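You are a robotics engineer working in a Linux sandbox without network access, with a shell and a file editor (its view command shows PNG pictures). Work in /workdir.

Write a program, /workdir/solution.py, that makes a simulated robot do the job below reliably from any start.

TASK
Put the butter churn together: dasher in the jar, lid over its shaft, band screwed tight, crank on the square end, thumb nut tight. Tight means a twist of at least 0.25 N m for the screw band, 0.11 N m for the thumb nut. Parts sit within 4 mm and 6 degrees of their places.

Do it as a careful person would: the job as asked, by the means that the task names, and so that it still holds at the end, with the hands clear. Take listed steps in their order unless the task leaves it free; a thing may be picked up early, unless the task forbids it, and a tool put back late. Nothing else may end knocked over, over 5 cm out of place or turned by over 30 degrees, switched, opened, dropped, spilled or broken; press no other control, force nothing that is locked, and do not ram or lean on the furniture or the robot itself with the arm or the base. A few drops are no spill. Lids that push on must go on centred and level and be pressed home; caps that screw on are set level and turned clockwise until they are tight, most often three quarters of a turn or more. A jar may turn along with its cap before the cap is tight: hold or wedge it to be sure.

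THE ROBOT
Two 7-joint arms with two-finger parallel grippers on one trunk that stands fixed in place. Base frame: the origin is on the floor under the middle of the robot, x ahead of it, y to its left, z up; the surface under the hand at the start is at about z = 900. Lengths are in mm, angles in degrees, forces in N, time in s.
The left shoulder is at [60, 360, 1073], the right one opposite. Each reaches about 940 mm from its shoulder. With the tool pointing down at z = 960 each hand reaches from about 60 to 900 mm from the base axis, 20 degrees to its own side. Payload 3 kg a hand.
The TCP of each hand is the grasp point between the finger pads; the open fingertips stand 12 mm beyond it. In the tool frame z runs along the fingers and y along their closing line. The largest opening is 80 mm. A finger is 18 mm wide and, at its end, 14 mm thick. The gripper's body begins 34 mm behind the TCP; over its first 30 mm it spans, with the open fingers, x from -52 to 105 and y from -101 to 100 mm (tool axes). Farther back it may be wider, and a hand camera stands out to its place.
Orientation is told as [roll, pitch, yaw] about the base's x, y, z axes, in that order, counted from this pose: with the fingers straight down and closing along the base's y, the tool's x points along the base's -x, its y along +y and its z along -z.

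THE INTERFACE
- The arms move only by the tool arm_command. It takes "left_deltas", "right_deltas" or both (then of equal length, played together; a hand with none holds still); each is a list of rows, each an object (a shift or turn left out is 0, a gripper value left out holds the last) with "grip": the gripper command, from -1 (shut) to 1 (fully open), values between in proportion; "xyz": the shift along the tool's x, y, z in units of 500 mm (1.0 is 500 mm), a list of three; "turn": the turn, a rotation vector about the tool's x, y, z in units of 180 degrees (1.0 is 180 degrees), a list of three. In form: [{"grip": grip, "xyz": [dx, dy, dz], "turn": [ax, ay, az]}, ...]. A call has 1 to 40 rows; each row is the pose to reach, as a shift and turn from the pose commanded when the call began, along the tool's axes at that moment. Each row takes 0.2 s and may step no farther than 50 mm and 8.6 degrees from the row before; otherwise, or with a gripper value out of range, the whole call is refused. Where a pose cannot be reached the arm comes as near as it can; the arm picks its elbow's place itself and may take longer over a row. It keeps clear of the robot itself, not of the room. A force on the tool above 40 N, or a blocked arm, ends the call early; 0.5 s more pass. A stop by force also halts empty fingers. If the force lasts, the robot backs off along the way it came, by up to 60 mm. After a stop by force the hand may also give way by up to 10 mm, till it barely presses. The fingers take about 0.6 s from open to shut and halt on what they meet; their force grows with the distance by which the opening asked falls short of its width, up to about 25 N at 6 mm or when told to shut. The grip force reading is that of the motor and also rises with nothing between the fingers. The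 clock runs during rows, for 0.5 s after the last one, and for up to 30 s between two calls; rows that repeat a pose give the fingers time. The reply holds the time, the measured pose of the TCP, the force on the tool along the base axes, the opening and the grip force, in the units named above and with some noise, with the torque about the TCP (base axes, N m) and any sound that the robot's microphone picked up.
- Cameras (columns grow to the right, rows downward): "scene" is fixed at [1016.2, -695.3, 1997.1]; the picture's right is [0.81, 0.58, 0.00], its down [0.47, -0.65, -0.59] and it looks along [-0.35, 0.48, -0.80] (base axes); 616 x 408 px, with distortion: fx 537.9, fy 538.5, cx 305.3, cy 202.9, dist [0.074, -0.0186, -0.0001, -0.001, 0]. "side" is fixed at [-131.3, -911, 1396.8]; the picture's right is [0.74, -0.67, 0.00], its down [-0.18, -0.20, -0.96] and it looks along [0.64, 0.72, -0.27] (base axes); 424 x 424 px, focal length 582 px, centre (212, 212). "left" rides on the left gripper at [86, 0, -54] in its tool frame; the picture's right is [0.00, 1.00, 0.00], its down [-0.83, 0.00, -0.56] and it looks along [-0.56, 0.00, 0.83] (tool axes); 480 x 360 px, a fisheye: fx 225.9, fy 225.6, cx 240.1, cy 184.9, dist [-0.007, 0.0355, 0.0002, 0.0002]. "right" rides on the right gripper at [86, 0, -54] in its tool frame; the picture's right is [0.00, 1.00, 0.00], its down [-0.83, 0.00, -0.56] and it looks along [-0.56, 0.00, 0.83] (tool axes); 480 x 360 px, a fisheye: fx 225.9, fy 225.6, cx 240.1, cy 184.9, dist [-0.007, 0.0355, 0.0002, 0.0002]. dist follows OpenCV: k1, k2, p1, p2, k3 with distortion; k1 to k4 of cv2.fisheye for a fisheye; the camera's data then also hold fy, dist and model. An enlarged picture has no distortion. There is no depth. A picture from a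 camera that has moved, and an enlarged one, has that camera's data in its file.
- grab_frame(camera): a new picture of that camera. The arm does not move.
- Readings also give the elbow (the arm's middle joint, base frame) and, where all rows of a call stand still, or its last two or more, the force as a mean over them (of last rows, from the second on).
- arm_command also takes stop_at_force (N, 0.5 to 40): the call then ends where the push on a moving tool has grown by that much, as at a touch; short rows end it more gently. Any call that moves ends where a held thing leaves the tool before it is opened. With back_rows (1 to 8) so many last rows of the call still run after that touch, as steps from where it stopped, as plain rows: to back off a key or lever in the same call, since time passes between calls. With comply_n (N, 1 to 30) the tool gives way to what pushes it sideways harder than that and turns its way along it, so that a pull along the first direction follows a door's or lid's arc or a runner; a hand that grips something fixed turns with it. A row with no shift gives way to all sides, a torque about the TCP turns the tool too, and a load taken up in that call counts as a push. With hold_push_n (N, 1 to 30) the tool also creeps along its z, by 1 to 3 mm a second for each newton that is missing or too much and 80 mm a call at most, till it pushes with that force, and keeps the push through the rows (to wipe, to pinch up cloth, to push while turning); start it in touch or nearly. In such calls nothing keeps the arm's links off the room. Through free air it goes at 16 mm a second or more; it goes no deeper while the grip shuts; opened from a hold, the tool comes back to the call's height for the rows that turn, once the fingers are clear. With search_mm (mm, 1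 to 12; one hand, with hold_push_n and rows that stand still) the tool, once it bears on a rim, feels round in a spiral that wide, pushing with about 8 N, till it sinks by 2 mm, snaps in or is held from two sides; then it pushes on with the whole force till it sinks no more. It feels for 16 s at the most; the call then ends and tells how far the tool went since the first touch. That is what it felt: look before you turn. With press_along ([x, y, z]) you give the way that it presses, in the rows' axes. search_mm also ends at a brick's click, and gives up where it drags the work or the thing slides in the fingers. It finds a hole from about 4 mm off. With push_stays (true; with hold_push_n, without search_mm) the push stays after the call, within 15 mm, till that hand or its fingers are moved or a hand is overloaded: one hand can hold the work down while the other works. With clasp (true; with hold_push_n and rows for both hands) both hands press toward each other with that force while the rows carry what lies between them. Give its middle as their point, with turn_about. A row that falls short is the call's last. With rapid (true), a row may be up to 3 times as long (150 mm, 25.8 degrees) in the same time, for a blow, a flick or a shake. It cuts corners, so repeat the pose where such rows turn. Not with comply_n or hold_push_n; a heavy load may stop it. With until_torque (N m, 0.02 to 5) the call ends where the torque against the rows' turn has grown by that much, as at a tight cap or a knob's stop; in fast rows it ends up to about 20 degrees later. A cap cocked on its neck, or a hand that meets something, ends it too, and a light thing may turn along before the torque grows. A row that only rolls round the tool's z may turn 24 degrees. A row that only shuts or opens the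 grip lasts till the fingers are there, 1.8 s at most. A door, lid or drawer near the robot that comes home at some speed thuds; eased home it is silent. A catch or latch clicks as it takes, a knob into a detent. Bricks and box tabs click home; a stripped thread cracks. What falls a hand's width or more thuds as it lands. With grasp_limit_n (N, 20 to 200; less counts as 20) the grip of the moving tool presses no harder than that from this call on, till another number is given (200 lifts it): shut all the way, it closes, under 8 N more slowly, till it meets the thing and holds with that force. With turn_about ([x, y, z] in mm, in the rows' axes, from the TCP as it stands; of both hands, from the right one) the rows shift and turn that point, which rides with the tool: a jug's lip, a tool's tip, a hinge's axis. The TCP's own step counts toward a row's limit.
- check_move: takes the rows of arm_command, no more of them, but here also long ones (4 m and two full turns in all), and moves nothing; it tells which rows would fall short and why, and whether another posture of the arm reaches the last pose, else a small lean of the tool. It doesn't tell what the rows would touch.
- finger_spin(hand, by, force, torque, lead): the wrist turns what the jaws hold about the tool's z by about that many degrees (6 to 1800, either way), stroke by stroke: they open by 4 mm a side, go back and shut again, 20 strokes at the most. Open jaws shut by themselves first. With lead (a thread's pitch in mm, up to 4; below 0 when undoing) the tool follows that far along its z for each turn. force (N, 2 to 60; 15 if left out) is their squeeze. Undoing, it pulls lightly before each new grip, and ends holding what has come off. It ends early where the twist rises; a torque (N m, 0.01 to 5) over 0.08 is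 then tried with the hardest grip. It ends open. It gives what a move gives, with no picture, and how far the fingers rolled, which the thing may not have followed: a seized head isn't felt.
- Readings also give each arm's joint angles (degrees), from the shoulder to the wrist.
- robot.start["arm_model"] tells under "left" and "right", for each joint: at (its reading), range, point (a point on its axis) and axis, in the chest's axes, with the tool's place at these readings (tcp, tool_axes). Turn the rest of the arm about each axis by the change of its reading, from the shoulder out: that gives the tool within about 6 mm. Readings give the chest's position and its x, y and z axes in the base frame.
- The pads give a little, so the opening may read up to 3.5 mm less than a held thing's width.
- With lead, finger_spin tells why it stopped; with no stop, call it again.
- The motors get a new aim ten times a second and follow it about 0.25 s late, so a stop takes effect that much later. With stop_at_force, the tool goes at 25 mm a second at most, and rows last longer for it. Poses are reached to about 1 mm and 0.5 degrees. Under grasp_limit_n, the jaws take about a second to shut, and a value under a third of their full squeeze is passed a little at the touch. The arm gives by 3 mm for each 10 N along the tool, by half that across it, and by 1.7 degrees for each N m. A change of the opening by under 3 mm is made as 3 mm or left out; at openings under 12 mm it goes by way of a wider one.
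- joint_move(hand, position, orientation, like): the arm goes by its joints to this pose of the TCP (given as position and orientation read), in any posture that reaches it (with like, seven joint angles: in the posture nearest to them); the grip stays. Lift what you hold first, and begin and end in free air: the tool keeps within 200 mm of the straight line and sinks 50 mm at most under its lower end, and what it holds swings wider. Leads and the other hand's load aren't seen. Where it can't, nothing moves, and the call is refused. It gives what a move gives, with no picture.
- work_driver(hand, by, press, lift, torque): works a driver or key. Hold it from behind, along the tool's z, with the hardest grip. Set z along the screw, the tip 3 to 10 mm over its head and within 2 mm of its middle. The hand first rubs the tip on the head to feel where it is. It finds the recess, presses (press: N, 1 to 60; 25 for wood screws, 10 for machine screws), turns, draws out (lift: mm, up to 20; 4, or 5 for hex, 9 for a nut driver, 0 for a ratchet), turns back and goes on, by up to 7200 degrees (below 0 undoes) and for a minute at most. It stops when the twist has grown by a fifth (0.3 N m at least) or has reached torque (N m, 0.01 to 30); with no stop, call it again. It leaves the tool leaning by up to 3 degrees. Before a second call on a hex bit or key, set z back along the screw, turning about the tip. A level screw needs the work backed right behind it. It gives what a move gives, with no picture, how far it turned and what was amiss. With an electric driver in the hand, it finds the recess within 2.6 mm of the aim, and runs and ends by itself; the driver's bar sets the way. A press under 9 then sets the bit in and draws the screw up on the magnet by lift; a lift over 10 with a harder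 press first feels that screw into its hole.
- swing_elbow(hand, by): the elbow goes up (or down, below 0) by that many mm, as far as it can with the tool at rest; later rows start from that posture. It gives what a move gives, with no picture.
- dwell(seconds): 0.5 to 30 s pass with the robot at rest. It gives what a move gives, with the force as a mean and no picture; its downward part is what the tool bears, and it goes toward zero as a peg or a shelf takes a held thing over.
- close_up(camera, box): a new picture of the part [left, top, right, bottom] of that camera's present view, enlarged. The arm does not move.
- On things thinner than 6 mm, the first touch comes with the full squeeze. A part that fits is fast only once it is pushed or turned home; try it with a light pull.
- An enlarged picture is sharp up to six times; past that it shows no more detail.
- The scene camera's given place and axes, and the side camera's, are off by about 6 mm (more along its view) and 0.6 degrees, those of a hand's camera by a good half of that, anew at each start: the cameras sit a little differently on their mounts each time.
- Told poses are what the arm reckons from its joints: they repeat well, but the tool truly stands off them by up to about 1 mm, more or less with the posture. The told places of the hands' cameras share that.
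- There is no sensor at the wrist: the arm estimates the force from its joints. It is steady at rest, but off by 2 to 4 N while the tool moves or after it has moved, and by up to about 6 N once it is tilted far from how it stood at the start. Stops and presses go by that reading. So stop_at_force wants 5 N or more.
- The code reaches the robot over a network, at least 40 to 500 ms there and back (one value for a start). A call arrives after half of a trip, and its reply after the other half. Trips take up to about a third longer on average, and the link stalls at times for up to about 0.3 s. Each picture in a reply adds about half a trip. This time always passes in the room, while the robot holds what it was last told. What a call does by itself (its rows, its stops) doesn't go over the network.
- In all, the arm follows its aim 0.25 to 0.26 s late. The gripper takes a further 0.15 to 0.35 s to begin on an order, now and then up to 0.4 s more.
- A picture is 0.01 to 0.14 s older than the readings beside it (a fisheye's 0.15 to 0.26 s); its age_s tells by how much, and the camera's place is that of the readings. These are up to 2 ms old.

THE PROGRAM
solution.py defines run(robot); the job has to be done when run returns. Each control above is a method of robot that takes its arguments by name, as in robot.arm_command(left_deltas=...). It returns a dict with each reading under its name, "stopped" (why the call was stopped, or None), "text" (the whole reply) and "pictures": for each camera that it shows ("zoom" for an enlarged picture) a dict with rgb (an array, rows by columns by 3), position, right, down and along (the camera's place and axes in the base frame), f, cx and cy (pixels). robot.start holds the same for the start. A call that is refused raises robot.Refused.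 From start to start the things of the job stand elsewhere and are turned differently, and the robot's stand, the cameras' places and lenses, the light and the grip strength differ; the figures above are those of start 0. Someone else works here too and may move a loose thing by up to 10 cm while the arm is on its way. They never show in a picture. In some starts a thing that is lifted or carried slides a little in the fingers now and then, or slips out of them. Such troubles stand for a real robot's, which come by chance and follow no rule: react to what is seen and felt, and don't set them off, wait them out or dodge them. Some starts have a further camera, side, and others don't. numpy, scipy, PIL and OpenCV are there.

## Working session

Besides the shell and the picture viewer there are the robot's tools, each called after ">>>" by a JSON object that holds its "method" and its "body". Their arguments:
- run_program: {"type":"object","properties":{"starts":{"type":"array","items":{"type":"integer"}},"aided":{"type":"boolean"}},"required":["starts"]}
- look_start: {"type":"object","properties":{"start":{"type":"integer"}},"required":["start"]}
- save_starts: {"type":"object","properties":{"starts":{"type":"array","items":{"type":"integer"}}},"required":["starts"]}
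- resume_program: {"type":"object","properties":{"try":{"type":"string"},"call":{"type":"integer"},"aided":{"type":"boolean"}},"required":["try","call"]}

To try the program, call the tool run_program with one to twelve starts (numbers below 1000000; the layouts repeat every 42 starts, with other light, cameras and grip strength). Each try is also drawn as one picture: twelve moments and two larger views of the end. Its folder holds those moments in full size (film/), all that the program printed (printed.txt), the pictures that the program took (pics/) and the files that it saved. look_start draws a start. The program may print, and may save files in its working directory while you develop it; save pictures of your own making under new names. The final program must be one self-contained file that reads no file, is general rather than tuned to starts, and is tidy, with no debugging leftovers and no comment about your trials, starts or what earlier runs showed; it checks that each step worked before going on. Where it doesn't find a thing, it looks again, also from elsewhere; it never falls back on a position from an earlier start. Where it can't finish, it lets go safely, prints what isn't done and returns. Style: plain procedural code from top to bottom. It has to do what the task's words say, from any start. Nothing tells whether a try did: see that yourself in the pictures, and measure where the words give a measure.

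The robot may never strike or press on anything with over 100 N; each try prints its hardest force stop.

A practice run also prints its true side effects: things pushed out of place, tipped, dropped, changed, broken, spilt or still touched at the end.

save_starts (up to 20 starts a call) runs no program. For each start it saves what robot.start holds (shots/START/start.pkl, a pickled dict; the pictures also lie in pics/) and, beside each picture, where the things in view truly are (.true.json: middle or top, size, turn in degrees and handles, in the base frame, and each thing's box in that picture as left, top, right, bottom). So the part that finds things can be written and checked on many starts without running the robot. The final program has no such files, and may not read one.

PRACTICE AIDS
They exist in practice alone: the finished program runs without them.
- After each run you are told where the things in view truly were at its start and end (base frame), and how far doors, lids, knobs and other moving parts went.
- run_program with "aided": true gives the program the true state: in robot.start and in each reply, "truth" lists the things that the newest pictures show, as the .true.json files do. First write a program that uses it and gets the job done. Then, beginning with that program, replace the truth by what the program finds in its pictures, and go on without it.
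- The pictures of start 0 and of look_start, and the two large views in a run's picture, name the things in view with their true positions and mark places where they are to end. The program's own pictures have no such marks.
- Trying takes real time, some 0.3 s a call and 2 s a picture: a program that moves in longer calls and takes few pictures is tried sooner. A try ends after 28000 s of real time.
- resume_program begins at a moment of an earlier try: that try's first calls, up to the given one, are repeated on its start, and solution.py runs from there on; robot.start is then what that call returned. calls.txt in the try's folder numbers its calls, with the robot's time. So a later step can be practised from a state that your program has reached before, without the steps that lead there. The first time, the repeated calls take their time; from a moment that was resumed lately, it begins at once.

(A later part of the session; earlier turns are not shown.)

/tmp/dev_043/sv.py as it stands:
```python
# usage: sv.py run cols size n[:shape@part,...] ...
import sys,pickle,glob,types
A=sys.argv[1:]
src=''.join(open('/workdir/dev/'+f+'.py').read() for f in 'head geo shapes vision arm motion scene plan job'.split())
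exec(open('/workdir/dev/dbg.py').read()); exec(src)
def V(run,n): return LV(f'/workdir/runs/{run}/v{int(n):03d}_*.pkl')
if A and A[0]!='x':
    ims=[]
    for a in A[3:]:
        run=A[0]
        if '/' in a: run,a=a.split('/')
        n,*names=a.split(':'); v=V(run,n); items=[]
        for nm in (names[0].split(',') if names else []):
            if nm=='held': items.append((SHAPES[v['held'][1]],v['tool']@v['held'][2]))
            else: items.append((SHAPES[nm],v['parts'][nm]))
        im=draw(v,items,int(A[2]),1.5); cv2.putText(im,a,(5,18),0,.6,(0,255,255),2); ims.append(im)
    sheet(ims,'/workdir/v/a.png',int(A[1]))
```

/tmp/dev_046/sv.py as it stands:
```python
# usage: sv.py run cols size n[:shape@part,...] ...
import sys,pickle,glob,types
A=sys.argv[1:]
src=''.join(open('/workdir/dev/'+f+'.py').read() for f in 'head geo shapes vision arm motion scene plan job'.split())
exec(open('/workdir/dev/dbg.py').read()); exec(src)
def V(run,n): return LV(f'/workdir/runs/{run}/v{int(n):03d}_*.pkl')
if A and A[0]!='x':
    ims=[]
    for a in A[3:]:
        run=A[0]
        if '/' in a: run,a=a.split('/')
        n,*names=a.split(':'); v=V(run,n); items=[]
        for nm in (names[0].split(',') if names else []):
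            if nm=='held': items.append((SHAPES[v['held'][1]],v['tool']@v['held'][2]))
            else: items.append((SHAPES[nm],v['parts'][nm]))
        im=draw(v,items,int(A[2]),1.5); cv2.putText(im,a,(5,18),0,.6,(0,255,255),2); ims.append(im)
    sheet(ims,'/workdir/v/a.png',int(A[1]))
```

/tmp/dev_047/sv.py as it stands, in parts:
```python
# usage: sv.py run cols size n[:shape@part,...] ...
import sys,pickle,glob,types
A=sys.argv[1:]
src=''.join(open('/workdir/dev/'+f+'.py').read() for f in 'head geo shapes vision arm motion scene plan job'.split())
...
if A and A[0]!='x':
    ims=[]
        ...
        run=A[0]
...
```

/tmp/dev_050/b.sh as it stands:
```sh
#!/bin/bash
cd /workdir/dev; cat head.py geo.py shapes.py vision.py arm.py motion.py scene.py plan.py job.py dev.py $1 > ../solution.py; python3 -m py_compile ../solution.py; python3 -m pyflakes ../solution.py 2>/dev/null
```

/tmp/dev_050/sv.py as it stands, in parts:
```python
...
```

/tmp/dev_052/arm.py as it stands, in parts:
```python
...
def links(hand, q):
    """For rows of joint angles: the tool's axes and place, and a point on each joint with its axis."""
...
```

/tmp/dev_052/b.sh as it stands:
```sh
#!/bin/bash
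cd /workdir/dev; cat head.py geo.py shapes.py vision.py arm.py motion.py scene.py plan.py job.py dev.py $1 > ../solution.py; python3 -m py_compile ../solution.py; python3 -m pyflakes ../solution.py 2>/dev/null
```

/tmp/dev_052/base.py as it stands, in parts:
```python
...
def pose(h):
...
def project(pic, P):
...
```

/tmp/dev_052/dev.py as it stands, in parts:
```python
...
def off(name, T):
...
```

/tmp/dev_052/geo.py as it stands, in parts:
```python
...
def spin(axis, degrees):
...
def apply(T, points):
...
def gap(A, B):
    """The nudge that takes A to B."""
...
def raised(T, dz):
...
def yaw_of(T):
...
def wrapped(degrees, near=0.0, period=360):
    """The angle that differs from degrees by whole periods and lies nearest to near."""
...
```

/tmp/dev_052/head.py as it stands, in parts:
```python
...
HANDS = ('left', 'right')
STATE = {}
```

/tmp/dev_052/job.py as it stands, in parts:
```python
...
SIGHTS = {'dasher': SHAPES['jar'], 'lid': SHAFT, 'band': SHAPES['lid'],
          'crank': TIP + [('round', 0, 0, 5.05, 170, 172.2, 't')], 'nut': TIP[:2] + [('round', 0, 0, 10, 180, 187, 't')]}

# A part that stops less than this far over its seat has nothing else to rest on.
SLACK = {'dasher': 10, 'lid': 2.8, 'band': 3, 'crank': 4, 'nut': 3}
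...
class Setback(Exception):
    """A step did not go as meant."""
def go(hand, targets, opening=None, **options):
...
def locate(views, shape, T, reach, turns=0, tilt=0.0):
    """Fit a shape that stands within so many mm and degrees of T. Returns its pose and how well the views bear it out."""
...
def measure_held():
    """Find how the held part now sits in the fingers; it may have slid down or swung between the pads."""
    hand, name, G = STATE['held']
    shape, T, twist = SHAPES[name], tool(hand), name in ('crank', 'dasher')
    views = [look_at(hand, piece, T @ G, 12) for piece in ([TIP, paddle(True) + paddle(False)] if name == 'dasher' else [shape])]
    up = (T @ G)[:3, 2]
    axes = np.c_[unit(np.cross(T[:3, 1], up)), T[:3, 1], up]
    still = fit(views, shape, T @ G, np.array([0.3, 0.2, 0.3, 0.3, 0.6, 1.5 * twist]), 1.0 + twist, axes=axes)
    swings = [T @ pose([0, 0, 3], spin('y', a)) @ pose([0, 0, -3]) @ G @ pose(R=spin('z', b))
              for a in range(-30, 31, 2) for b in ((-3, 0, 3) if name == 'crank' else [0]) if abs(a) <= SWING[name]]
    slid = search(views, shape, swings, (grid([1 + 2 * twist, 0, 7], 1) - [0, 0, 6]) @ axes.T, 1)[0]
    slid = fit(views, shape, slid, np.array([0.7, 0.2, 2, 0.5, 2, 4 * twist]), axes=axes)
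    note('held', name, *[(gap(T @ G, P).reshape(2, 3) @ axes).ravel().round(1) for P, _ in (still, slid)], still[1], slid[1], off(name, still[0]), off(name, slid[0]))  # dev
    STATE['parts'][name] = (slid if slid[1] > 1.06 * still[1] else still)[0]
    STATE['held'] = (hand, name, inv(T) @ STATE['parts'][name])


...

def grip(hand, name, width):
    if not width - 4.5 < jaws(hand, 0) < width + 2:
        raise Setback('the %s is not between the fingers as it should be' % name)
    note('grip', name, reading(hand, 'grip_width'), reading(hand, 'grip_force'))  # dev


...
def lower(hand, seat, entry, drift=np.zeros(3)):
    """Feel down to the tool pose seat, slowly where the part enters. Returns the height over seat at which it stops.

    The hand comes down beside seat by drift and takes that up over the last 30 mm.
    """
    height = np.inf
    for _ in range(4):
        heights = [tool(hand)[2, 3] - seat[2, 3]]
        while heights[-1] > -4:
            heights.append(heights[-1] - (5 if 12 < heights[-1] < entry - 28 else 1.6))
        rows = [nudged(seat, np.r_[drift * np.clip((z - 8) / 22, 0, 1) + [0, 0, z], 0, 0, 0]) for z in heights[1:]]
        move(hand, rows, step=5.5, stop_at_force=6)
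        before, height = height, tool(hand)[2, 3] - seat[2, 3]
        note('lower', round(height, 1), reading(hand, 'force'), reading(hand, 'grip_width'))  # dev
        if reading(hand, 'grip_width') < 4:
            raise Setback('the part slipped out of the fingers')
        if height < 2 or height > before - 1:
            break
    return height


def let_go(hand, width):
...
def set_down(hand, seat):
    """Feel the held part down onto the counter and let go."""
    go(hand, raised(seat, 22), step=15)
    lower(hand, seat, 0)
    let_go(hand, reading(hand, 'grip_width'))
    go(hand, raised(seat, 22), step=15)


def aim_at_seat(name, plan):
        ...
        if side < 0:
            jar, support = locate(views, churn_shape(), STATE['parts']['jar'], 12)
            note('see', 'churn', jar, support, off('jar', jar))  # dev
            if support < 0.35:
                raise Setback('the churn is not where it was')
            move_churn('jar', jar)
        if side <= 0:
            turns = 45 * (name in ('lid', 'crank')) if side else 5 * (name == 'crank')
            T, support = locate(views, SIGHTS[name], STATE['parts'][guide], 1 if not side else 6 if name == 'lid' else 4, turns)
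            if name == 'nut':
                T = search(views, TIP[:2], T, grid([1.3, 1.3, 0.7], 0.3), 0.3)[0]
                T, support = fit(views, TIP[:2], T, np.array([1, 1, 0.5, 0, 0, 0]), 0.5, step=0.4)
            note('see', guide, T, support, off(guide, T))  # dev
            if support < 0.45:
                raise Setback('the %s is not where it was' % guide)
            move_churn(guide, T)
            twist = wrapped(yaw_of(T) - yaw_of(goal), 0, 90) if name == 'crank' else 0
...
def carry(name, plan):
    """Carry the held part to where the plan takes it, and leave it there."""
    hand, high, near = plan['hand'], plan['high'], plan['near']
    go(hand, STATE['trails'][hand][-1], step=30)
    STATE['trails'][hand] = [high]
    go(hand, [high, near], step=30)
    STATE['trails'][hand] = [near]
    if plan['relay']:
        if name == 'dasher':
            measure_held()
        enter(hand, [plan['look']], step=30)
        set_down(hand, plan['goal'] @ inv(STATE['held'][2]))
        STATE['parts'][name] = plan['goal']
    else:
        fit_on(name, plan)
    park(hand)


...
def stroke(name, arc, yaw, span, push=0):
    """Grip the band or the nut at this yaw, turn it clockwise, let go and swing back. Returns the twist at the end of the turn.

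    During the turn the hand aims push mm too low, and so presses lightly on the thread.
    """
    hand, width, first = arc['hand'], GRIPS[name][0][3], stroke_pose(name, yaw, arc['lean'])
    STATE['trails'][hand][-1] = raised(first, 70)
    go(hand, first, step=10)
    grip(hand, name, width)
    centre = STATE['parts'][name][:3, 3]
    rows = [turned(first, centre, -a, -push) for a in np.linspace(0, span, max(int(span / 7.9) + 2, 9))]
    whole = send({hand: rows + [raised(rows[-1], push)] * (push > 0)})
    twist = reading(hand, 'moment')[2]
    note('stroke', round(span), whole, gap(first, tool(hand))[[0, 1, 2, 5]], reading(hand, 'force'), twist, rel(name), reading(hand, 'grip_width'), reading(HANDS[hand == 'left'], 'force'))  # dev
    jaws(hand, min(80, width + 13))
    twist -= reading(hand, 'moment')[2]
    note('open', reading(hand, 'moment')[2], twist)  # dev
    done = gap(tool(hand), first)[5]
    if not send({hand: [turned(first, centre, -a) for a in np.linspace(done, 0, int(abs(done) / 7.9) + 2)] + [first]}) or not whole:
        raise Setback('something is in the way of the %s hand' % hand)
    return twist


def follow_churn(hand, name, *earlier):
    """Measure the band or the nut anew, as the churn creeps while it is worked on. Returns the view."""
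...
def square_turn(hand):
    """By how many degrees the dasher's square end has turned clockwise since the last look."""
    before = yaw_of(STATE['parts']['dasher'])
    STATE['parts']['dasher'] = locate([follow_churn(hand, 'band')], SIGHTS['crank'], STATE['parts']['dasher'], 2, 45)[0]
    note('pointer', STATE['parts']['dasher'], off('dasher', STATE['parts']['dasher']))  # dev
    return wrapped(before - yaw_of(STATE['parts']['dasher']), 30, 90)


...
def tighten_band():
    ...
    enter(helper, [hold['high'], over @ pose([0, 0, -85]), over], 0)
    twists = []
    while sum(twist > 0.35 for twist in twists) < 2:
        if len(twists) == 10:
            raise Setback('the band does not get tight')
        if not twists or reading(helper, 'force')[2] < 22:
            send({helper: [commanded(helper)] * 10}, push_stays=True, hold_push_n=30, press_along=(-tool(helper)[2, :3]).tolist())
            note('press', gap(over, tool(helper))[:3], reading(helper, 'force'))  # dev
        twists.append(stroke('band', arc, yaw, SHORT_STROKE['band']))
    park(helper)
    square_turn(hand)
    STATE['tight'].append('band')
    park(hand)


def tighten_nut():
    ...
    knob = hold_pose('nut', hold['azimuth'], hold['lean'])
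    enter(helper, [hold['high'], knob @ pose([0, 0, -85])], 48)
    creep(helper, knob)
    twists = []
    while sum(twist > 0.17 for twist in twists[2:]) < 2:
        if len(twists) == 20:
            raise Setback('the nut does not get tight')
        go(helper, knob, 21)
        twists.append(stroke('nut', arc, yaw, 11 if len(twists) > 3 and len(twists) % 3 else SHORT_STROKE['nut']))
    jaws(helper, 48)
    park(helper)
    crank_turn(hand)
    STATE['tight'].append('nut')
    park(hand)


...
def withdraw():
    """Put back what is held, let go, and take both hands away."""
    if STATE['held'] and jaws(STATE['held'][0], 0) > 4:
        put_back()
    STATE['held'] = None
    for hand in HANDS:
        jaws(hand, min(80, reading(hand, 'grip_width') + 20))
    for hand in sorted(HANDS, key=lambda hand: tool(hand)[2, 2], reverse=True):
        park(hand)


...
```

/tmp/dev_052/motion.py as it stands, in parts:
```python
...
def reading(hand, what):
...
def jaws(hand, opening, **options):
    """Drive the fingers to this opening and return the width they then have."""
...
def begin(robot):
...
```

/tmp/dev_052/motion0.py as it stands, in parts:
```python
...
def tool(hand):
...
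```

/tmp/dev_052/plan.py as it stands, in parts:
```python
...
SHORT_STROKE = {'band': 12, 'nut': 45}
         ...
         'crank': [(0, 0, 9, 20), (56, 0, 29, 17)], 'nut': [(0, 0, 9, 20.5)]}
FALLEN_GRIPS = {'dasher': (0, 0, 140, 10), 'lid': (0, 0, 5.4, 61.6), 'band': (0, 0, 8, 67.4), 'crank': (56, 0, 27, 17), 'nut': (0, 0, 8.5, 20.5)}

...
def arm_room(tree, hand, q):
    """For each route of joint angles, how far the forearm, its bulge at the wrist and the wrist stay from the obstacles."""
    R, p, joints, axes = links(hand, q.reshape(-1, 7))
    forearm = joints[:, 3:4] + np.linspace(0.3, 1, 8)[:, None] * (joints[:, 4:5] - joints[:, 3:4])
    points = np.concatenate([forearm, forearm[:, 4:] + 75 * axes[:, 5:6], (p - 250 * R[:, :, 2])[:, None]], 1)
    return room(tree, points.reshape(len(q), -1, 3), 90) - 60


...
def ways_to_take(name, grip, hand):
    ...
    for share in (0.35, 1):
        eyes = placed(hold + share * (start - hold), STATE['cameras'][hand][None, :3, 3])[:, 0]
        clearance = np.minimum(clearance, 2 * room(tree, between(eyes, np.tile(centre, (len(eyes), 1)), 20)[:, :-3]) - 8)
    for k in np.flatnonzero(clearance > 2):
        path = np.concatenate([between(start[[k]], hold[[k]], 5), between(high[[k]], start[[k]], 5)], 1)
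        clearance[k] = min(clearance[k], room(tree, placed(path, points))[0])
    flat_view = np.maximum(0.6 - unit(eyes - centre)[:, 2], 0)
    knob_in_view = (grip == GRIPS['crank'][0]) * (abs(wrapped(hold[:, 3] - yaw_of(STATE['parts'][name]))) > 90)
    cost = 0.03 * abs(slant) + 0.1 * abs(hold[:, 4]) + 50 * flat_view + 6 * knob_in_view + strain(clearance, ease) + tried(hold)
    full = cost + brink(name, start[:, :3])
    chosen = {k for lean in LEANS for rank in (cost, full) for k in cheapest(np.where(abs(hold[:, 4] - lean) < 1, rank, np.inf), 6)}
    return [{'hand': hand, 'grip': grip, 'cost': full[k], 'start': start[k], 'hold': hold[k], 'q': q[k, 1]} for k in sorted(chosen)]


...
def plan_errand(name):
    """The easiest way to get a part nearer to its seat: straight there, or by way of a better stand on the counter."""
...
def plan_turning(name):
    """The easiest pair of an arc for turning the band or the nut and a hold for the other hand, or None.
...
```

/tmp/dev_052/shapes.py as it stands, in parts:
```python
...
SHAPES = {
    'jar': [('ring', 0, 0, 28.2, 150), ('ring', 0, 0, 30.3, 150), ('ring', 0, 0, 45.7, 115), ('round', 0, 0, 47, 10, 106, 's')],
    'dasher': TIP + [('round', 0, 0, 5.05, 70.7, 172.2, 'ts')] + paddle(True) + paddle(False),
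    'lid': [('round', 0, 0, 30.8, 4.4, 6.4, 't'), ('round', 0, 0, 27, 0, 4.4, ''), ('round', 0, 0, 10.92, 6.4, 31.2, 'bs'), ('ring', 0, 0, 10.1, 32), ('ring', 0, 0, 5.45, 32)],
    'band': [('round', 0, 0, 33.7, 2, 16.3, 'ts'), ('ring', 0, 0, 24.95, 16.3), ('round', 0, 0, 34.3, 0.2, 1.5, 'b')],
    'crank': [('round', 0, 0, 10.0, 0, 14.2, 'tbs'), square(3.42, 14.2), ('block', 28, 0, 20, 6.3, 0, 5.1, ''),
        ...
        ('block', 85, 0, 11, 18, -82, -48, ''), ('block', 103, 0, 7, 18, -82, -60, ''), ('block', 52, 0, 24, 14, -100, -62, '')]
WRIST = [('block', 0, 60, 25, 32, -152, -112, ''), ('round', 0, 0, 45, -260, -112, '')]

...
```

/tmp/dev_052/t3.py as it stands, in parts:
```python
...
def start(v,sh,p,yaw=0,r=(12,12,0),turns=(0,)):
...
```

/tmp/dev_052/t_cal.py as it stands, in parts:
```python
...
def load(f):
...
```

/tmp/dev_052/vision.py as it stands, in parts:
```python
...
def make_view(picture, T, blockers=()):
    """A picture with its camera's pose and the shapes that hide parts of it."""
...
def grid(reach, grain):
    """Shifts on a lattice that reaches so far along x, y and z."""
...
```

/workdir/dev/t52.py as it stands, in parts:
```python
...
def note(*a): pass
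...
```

View /workdir/v/a.png

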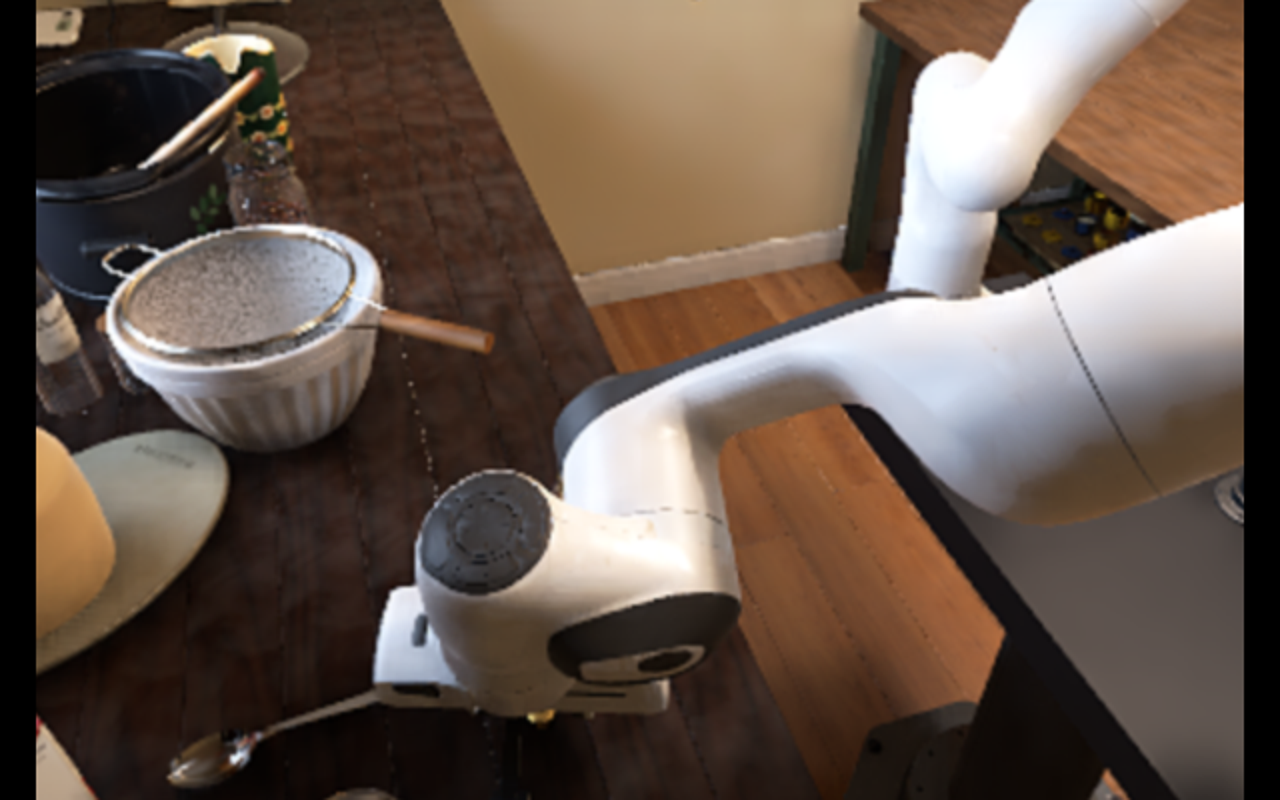

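```bash
cd /workdir/dev; ls ../shots | head -50; cat > t54.py <<'E'
import sys; A0=sys.argv[1:]; sys.argv=['x','x']
exec(open('/workdir/dev/sv.py').read())
from PIL import Image
ims=[]
for s in A0:
    st=pickle.load(open('/workdir/shots/%s/start.pkl'%s,'rb'))
    begin(types.SimpleNamespace(start=st))
    for cam in ('scene','side'):
        if cam not in st['pictures']: continue
        pic=st['pictures'][cam]
        v=make_view(pic,pose(pic['position'],np.array([pic['right'],pic['down'],pic['along']]).T))
        im=cv2.resize(pic['rgb'],None,fx=1.5,fy=1.5)
        for hand in HANDS:
            R,p,J,A=links(hand,reading(hand,'joint angles')[None])
            print(s,hand,A[0,5].round(2))
            f=J[0,3]+np.linspace(0.3,1,8)[:,None]*(J[0,4]-J[0,3])
            for pts,c in ((f,(0,255,0)),(f[4:]+75*A[0,5],(255,0,0)),(f[4:]-75*A[0,5],(0,0,255))):
                for uv in project(v,pts)*1.5: cv2.circle(im,tuple(int(x) for x in uv),3,c,-1)
        ims.append(im[:612])
out=np.hstack(ims[:2]); Image.fromarray(out).save('/workdir/v/a.png')
E
python3 t54.py 0
```

```text
0
1
10
11
12
13
14
15
16
17
18
19
2
20
21
22
23
24
25
26
27
28
29
3
4
5
6
7
8
9
0 left [ 0.44  0.9  -0.  ]
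0 right [-0.13  0.99 -0.  ]
0 left [ 0.44  0.9  -0.  ]
0 right [-0.13  0.99 -0.  ]
```

View /workdir/v/a.png

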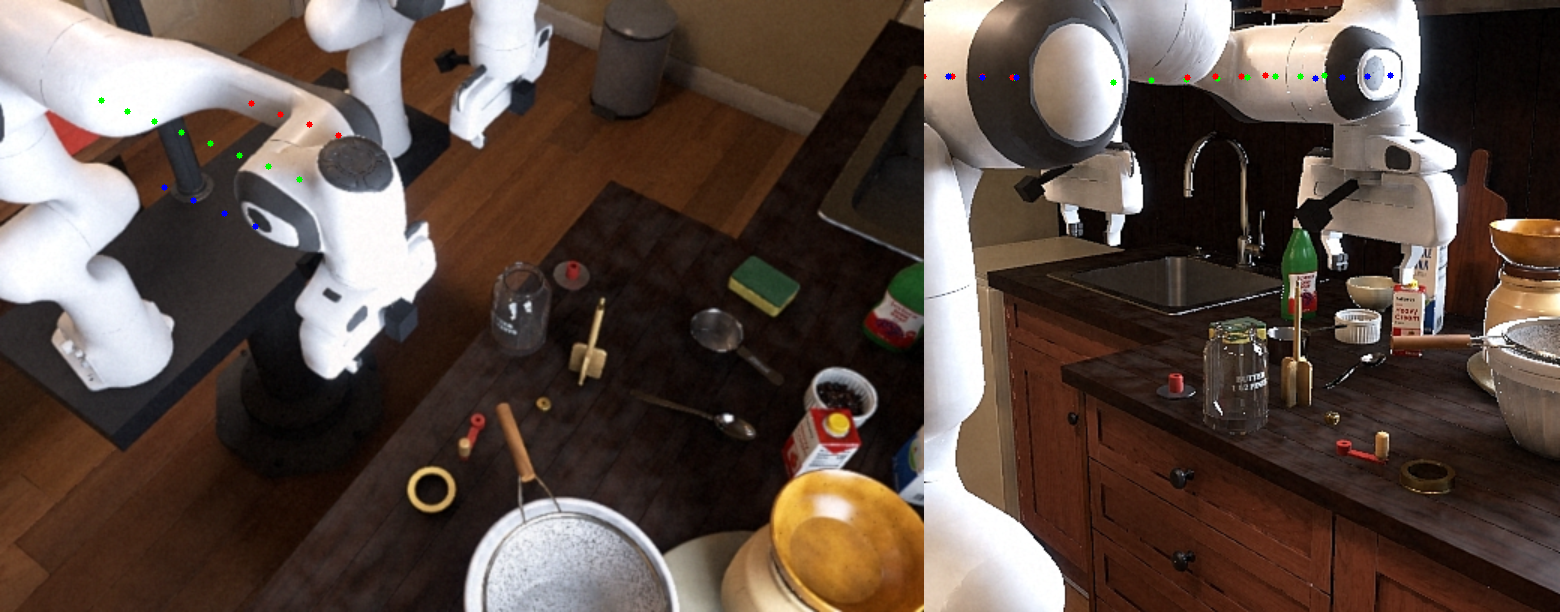

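```bash
cd /workdir/dev; cat > t54.py <<'E'
import sys; A0=sys.argv[1:]; sys.argv=['x','x']
exec(open('/workdir/dev/sv.py').read())
from PIL import Image
ims=[]
for s in A0:
    st=pickle.load(open('/workdir/shots/%s/start.pkl'%s,'rb'))
    begin(types.SimpleNamespace(start=st))
    for cam in ('scene',):
        pic=st['pictures'][cam]
        v=make_view(pic,pose(pic['position'],np.array([pic['right'],pic['down'],pic['along']]).T))
        im=cv2.resize(pic['rgb'],None,fx=1.3,fy=1.3)
        for hand in HANDS:
            R,p,J,A=links(hand,reading(hand,'joint angles')[None])
            print(s,hand,A[0,5].round(2),pic['position'])
            f=J[0,3]+np.linspace(0.3,1,8)[:,None]*(J[0,4]-J[0,3])
            w=apply(tool(hand),[[0,80,-132],[0,-80,-132]])
            for pts,c in ((f,(0,255,0)),(np.r_[f[4:]+75*A[0,5],w[:1]],(255,0,0)),(np.r_[f[4:]-75*A[0,5],w[1:]],(0,0,255))):
                for uv in project(v,pts)*1.3: cv2.circle(im,tuple(int(x) for x in uv),3,c,-1)
            uv=project(v,p[0])*1.3; cv2.putText(im,hand[0].upper()+s,tuple(int(x) for x in uv),0,0.7,(255,255,0),2)
        ims.append(cv2.resize(im,(800,530)))
out=np.vstack([np.hstack(ims[:2]),np.hstack(ims[2:4])]); Image.fromarray(out).save('/workdir/v/a.png')
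E
python3 t54.py 1 2 3 21
```

```text
1 left [0.34 0.94 0.  ] [ 963.4  327.  1677.5]
1 right [-0.26  0.96 -0.  ] [ 963.4  327.  1677.5]
2 left [ 0.15  0.99 -0.  ] [ 956.2  772.9 1986.5]
2 right [-0.39  0.92 -0.  ] [ 956.2  772.9 1986.5]
3 left [ 0.21  0.98 -0.  ] [ 813.6 -485.5 1626.4]
3 right [-0.32  0.95 -0.  ] [ 813.6 -485.5 1626.4]
21 left [ 0.26  0.97 -0.  ] [1302.7 -545.3 1690.5]
21 right [-0.25  0.97  0.  ] [1302.7 -545.3 1690.5]
```

View /workdir/v/a.png

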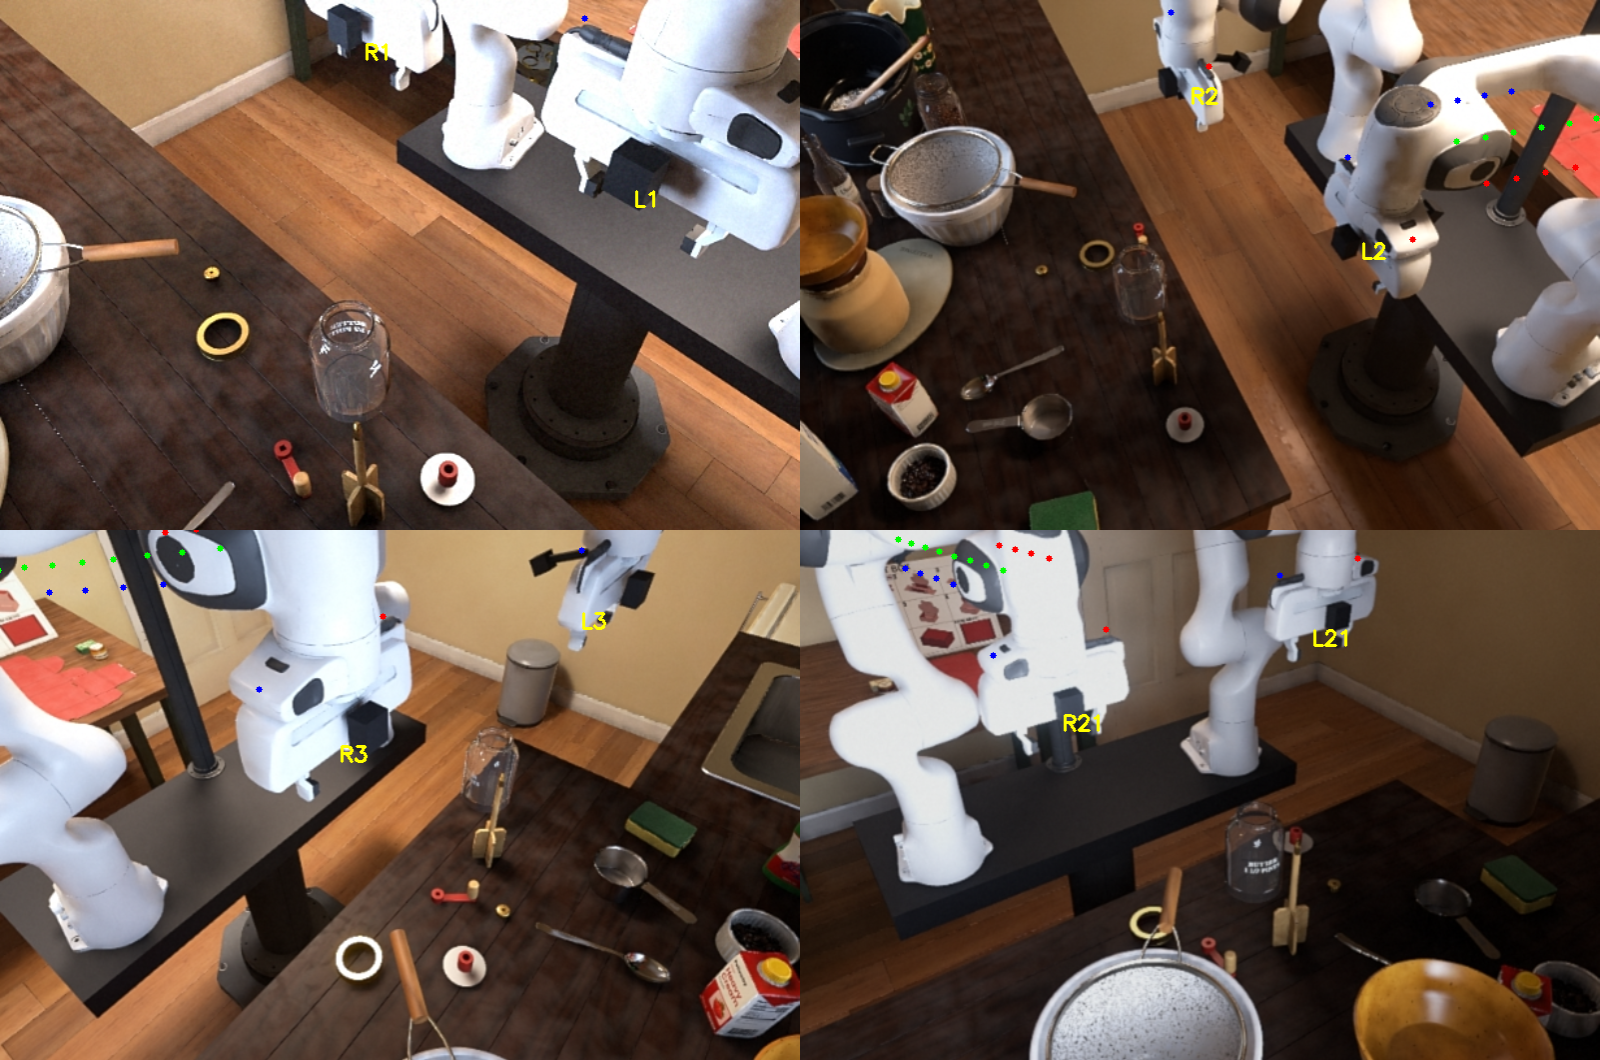

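```bash
cd /workdir/dev; cat > /tmp/ed.py <<'E'
def sub(f, a, b, n=1):
    s = open(f).read(); assert s.count(a) == n, (f, a, s.count(a)); open(f, 'w').write(s.replace(a, b))
E
cat > /tmp/e1.py <<'E'
exec(open('/tmp/ed.py').read())
sub('shapes.py', "WRIST = [('block', 0, 60, 25, 32, -152, -112, ''), ", "WRIST = [('block', 0, 0, 25, 92, -152, -112, ''), ")
sub('plan.py', '''    points = np.concatenate([forearm, forearm[:, 4:] + 75 * axes[:, 5:6], (p - 250 * R[:, :, 2])[:, None]], 1)
''', '''    bulge = forearm[:, 4:] + (75 if hand == 'right' else -75) * axes[:, 5:6]
    points = np.concatenate([forearm, bulge, (p - 250 * R[:, :, 2])[:, None]], 1)
''')
sub('plan.py', "+ 6 * knob_in_view", "+ 12 * knob_in_view")
sub('job.py', '''    before = yaw_of(STATE['parts']['dasher'])
    STATE['parts']['dasher'] = locate([follow_churn(hand, 'band')], SIGHTS['crank'], STATE['parts']['dasher'], 2, 45)[0]
    note('pointer', STATE['parts']['dasher'], off('dasher', STATE['parts']['dasher']))  # dev
    return wrapped(before - yaw_of(STATE['parts']['dasher']), 30, 90)
''', '''    view, before = follow_churn(hand, 'band'), STATE['parts']['dasher']
    yaw = yaw_of(locate([view], SIGHTS['crank'], before, 2, 45)[0])
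    STATE['parts']['dasher'] = pose(before[:3, 3], spin('z', yaw))
    note('pointer', STATE['parts']['dasher'], off('dasher', STATE['parts']['dasher']))  # dev
    return wrapped(yaw_of(before) - yaw, 30, 90)
''')
sub('job.py', "1 if not side else 6 if name == 'lid' else 4, turns)", "PLAY[name] if side else 1, turns)")
sub('job.py', '''# A part that stops less''', '''# How far that guide may stand off the jar's axis.
PLAY = {'dasher': 4, 'lid': 6, 'band': 4, 'crank': 1, 'nut': 2}

# A part that stops less''')
# grip checks
sub('job.py', '''def grip(hand, name, width):
    if not width - 4.5 < jaws(hand, 0) < width + 2:
        raise Setback('the %s is not between the fingers as it should be' % name)
    note(''', '''def check_grip(hand, name, width):
    if not width - 3.5 < reading(hand, 'grip_width') < width + 2:
        raise Setback('the %s is not between the fingers as it should be' % name)


def grip(hand, name, width):
    jaws(hand, 0)
    check_grip(hand, name, width)
    note(''')
sub('job.py', '''    hand, name, G = STATE['held']
    shape, T, twist = SHAPES[name], tool(hand), name in ('crank', 'dasher')
''', '''    hand, name, G = STATE['held']
    check_grip(hand, name, STATE['errand']['grip'][3])
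    shape, T, twist, slide = SHAPES[name], tool(hand), name in ('crank', 'dasher'), 9 if name == 'dasher' else 7
''')
sub('job.py', "(grid([1 + 2 * twist, 0, 7], 1) - [0, 0, 6]) @ axes.T", "(grid([1 + 2 * twist, 0, slide], 1) - [0, 0, slide - 1]) @ axes.T")
sub('job.py', "if reading(hand, 'grip_width') < 4:", "if reading(hand, 'grip_width') < 2:")
sub('job.py', "jaws(STATE['held'][0], 0) > 4:", "jaws(STATE['held'][0], 0) > 2:")
sub('job.py', '''    """Feel the held part down onto the counter and let go."""
    go(hand, raised(seat, 22), step=15)
    lower(hand, seat, 0)
    let_go(hand, reading(hand, 'grip_width'))
    go(hand, raised(seat, 22), step=15)
''', '''    """Feel the held part down onto the counter and let go. It may hang lower in the fingers than it was gripped."""
    go(hand, raised(seat, 45 if STATE['held'][1] == 'dasher' else 22), step=15)
    lower(hand, seat, 0)
    let_go(hand, STATE['errand']['grip'][3])
    go(hand, raised(tool(hand), 22), step=15)
''')
sub('job.py', '''    go(hand, STATE['trails'][hand][-1], step=30)
    STATE['trails'][hand] = [high]
    go(hand, [high, near], step=30)
    STATE['trails'][hand] = [near]
''', '''    go(hand, STATE['trails'][hand][-1], step=30)
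    check_grip(hand, name, plan['grip'][3])
    STATE['trails'][hand] = [high]
    go(hand, [high, near], step=30)
    STATE['trails'][hand] = [near]
''')
# twist
sub('job.py', '''    """Grip the band or the nut at this yaw, turn it clockwise, let go and swing back. Returns the twist at the end of the turn.

    During the turn the hand aims push mm too low, and so presses lightly on the thread.
''', '''    """Grip the band or the nut at this yaw, turn it clockwise, let go and swing back.

    During the turn the hand aims push mm too low, and so presses lightly on the thread. Returns the twist at the end of
    the turn, reckoned in two ways: from the torque reading, and from how far the arm gave.
''')
sub('job.py', '''    twist = reading(hand, 'moment')[2]
    note('stroke',''', '''    twist, lag = reading(hand, 'moment')[2], span - gap(tool(hand), first)[5]
    note('stroke',''')
sub('job.py', '''    return twist


def follow_churn''', '''    return twist, lag / 1.7


def follow_churn''')
sub('job.py', "twists.append(stroke('band', arc, yaw, SHORT_STROKE['band']))", "twists.append(np.mean(stroke('band', arc, yaw, SHORT_STROKE['band'])))")
sub('job.py', "else SHORT_STROKE['nut']))", "else SHORT_STROKE['nut'])[0])")
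E
python3 /tmp/e1.py && ./b.sh; cat sv.py; cat t23.py; grep -h -E "grip (dasher|lid|band|nut|crank)" /workdir/runs/04[0-7]*/log.txt /workdir/runs/050*/log.txt | awk '{print $5, int($6)}' | sort | uniq -c
```

```text
# usage: sv.py run cols size n[:shape@part,...] ...
import sys,pickle,glob,types
A=sys.argv[1:]
src=''.join(open('/workdir/dev/'+f+'.py').read() for f in 'head geo shapes vision arm motion scene plan job'.split())
exec(open('/workdir/dev/dbg.py').read()); exec(src)
def V(run,n): return LV(f'/workdir/runs/{run}/v{int(n):03d}_*.pkl')
if A and A[0]!='x':
    ims=[]
    for a in A[3:]:
        run=A[0]
        if '/' in a: run,a=a.split('/')
        n,*names=a.split(':'); v=V(run,n); items=[]
        for nm in (names[0].split(',') if names else []):
            if nm=='held': items.append((SHAPES[v['held'][1]],v['tool']@v['held'][2]))
            else: items.append((SHAPES[nm],v['parts'][nm]))
        im=draw(v,items,int(A[2]),1.5); cv2.putText(im,a,(5,18),0,.6,(0,255,255),2); ims.append(im)
    sheet(ims,'/workdir/v/a.png',int(A[1]))
__name__='x'; exec(open('/workdir/dev/t20.py').read()); exec(open('/workdir/dev/arm.py').read()); exec(open('/workdir/dev/plan.py').read())
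if os.environ.get('OLD'): brink=lambda n,p: np.zeros(p.shape[:-1])
def setup(s):
    st=pickle.load(open(f'/workdir/shots/{s}/start.pkl','rb'))
    STATE.update(arms=st['arm_model'],chest=pose(st['chest position'],np.array(st['chest axes']).T),margin=10,failed=[])
    STATE['cameras']={h:pose([86,0,-54]) for h in HANDS}
    STATE['postures']={h:follow(h,np.array(EASY_POSTURE),np.array([[PARKED[h]]*6]))[0][0,-1] for h in HANDS}
    T,V=data(s); f=f'/tmp/map{s}.pkl'
    if not os.path.exists(f): map_counter(V); pickle.dump((STATE['taken'],STATE['counter']),open(f,'wb'))
    STATE['taken'],STATE['counter']=pickle.load(open(f,'rb'))
    STATE['parts']={n:foot(n,T) for n in SHAPES}
    STATE['clutter']=clutter_around(STATE['parts'])
def show(name,p,t): print(f"  {'RELAY ' if p.get('relay') else ''}{name:6s} {p['hand']:5s} {'knob' if p['grip'][0] else ''} cost {p['cost']:.1f} pick {p['hold'][:5].round()} via {(p['start']-p['hold'])[:3].round()} to {p['seat'][[0,1,3]].round()}",np.round(p['dbg']),'%.0fs'%(time.time()-t))
if len(sys.argv)>1 and sys.argv[1]=='go':
  for s in [int(a) for a in sys.argv[2:]] or S:
    setup(s); J=STATE['parts']['jar']; print('start',s,J[:2,3],[int(np.linalg.norm(J[:2,3]-shoulder(h)[:2])) for h in HANDS],len(STATE['clutter']))
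    for name in SEATS:
        for k in range(3):
            t=time.time(); p=plan_errand(name)
            if not p: print('  ',name,'NONE',STATE['parts'][name][:2,3]); g,e,z=SEATS[name]; STATE['parts'][name]=raised(STATE['parts'][g],z); break
            show(name,p,t); STATE['parts'][name]=p['goal']
            if not p.get('relay'): break
    157 band 67
    228 band 68
     12 crank 15
     10 crank 16
     44 crank 18
     12 dasher 8
     47 dasher 9
     23 lid 20
     25 lid 21
      3 lid 58
      4 lid 59
      6 lid 60
    266 nut 18
    227 nut 19
    267 nut 20
```

```bash
cd /workdir/dev; sed -i "s/'lid': (0, 0, 5.4, 61.6)/'lid': (0, 0, 5.4, 60.5)/" plan.py; ./b.sh; cat t20.py | head -20; cat > t55.py <<'E'
# replan from saved checkpoints with the old and the new arm model
import sys; A0=sys.argv[1:]; sys.argv=['x','x']
exec(open('/workdir/dev/sv.py').read())
import time,os
def note(*a): pass
for d in sorted(glob.glob('/workdir/runs/051_*')+glob.glob('/workdir/runs/052_*'))[int(A0[0])::2]:
    out=[]
    for cp,name in (('survey_','dasher'),('run_errand_dasher','lid'),('run_errand_lid','band'),('run_errand_band','turn band'),('tighten_band_','crank'),('run_errand_crank','nut'),('run_errand_nut','turn nut')):
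        f=d+'/state_%s.pkl'%cp
        if not os.path.exists(f): continue
        STATE.update(pickle.load(open(f,'rb'))); STATE['failed']=[]
        if name.startswith('turn'):
            p=plan_turning(name[5:]); out.append('%s:%s'%(name,p and '%s%d/%d c%.0f+%.0f'%(p[0]['hand'][0],p[0]['lean'],p[0]['span'],p[0]['cost'],p[1]['cost'])))
        elif name in STATE['parts']:
            p=plan_errand(name); out.append('%s:%s'%(name,p and '%s%s c%.0f r%.0f'%(p['hand'][0],'R'*p['relay'],p['cost'],p['dbg'][0])))
    print(d.split('/')[-1],' | '.join(out),flush=True)
E
export OMP_NUM_THREADS=1; (timeout 560 python3 t55.py 0 > /tmp/o0 2>&1 &  timeout 560 python3 t55.py 1 > /tmp/o1 2>&1; wait); cat /tmp/o0 /tmp/o1
```

```text
exec(open('/workdir/dev/dbg.py').read()); exec(open('/workdir/dev/scene.py').read())
import time
STATE['floor']=901.5
S=[0,2,3,5,8,9,12,15,17,18,25,28]
def foot(name,T):
    t=T[name]; p=np.r_[t['centre'][:2],901.5]; R=spin('z',t['yaw'])
    if name=='crank': p=p-27.5*R[:,0]
    return pose(p,R)
def data(s):
    d=f'/workdir/runs/032_start{s}/'; T,m=pickle.load(open(d+'truth.pkl','rb'))
    return T,[LV(f) for f in sorted(glob.glob(d+'v*_survey.pkl'))]
if __name__=='__main__':
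  for s in S:
    T,V=data(s); t=time.time(); o=''
    for name in MARKS:
        sc=likely_places(V,name); P=cell_points(0)
        d=np.linalg.norm(P-foot(name,T)[:3,3],axis=-1)
        k=np.unravel_index(np.argmax(sc*(d<70)),CELLS); k2=np.unravel_index(np.argmax(sc*(d>70)),CELLS)
        o+=f' {name} {sc[k]:.2f}({d[k]:.0f})/{sc[k2]:.2f}'
    print(s,o,'%.1fs'%(time.time()-t))
051_start47 dasher:l c21 r30 | lid:l c3 r30 | band:r c15 r17 | turn band:r-50/60 c56+0 | crank:rR c86 r19 | nut:r c4 r30 | turn nut:r26/150 c22+3
051_start51 dasher:l c0 r30 | lid:l c2 r30 | band:r c20 r17 | turn band:l-50/130 c23+0 | crank:lR c15 r30 | nut:l c6 r30 | turn nut:l0/160 c19+0
051_start53 dasher:l c6 r30 | lid:r c6 r30 | band:r c15 r17 | turn band:r-50/60 c49+0 | crank:lR c60 r17 | nut:l c3 r30 | turn nut:r0/160 c19+0
051_start56 dasher:l c0 r30 | lid:l c1 r30 | band:r c15 r17 | turn band:l-50/60 c49+0 | crank:r c17 r29 | nut:r c1 r30 | turn nut:l0/160 c19+0
051_start58 dasher:r c27 r30
051_start61 dasher:l c2 r30 | lid:r c2 r30 | band:rR c37 r25 | turn band:r-50/120 c29+0 | crank:rR c87 r10 | nut:r c9 r27 | turn nut:l0/160 c19+0
052_start103 dasher:l c2 r30 | lid:r c2 r30 | band:rR c34 r20 | turn band:r-50/120 c29+0 | crank:rR c49 r16 | nut:l c5 r29 | turn nut:l0/160 c19+0
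052_start52 dasher:l c2 r30 | lid:l c0 r30 | band:r c26 r11 | turn band:l-50/120 c27+0 | crank:r c8 r30 | nut:r c3 r30 | turn nut:l0/160 c19+0
052_start59 dasher:l c0 r30 | lid:l c5 r30 | band:l c15 r16 | turn band:l-50/140 c21+0 | crank:rR c53 r20 | nut:l c2 r30 | turn nut:l0/160 c19+0
052_start64 dasher:l c2 r30 | lid:r c0 r30 | band:r c16 r17 | turn band:r-50/60 c49+0 | crank:r c19 r21 | nut:r c10 r30 | turn nut:r0/160 c19+0
052_start66 dasher:l c0 r30 | lid:l c9 r30 | band:r c20 r17 | turn band:l-50/140 c21+0 | crank:r c15 r19 | nut:r c4 r30 | turn nut:l0/160 c19+0
052_start69 dasher:l c9 r30 | lid:l c2 r30 | band:r c14 r17 | turn band:r-50/60 c53+0 | crank:r c17 r28 | nut:r c7 r30 | turn nut:r26/150 c21+2
051_start50 dasher:l c2 r30 | lid:l c3 r28 | band:rR c56 r15 | turn band:r-50/60 c49+0 | crank:r c27 r28 | nut:r c83 r7 | turn nut:r0/160 c19+0
051_start52 dasher:l c2 r30 | lid:l c0 r30 | band:r c24 r12 | turn band:l-50/120 c28+0 | crank:r c8 r30 | nut:r c2 r30 | turn nut:l0/160 c19+0
051_start55 dasher:l c2 r30 | lid:l c1 r30 | band:l c13 r17 | turn band:r-50/60 c51+0 | crank:lR c37 r17 | nut:r c2 r30 | turn nut:l0/160 c20+0
051_start57 dasher:r c3 r30 | lid:r c2 r30 | band:rR c53 r30 | turn band:r-50/120 c31+0 | crank:r c11 r29 | nut:r c26 r28 | turn nut:r0/160 c19+0
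051_start59 dasher:l c0 r30 | lid:l c5 r30 | band:l c15 r16 | turn band:l-50/140 c21+0 | crank:rR c44 r20 | nut:l c2 r30 | turn nut:l0/160 c19+0
051_start62 dasher:r c2 r30 | lid:l c2 r30 | band:l c16 r17 | turn band:l-50/120 c25+0 | crank:r c2 r30 | nut:r c1 r30 | turn nut:l0/160 c19+0
052_start28 dasher:r c6 r29 | lid:r c2 r30 | band:r c14 r17 | turn band:r-50/60 c49+0 | crank:rR c46 r12 | nut:r c8 r30 | turn nut:r0/160 c19+0
052_start58 dasher:r c27 r30
052_start63 dasher:r c2 r30 | lid:l c4 r30 | band:l c14 r17 | turn band:l-50/60 c49+0 | crank:rR c49 r22 | nut:l c8 r27 | turn nut:l0/160 c19+0
052_start65 dasher:l c17 r30 | lid:r c3 r30 | band:r c16 r17 | turn band:r-50/60 c51+0 | crank:r c13 r30 | nut:r c5 r30 | turn nut:r18/160 c21+2
052_start68 dasher:l c2 r30 | lid:l c2 r30 | band:r c15 r17 | turn band:l-50/120 c27+0 | crank:r c19 r30 | nut:l c1 r30 | turn nut:l0/160 c19+0
052_start89 dasher:l c21 r30 | lid:l c3 r30 | band:r c15 r17 | turn band:r-50/60 c55+0 | crank:rR c63 r22 | nut:r c4 r30 | turn nut:r26/150 c24+3
```

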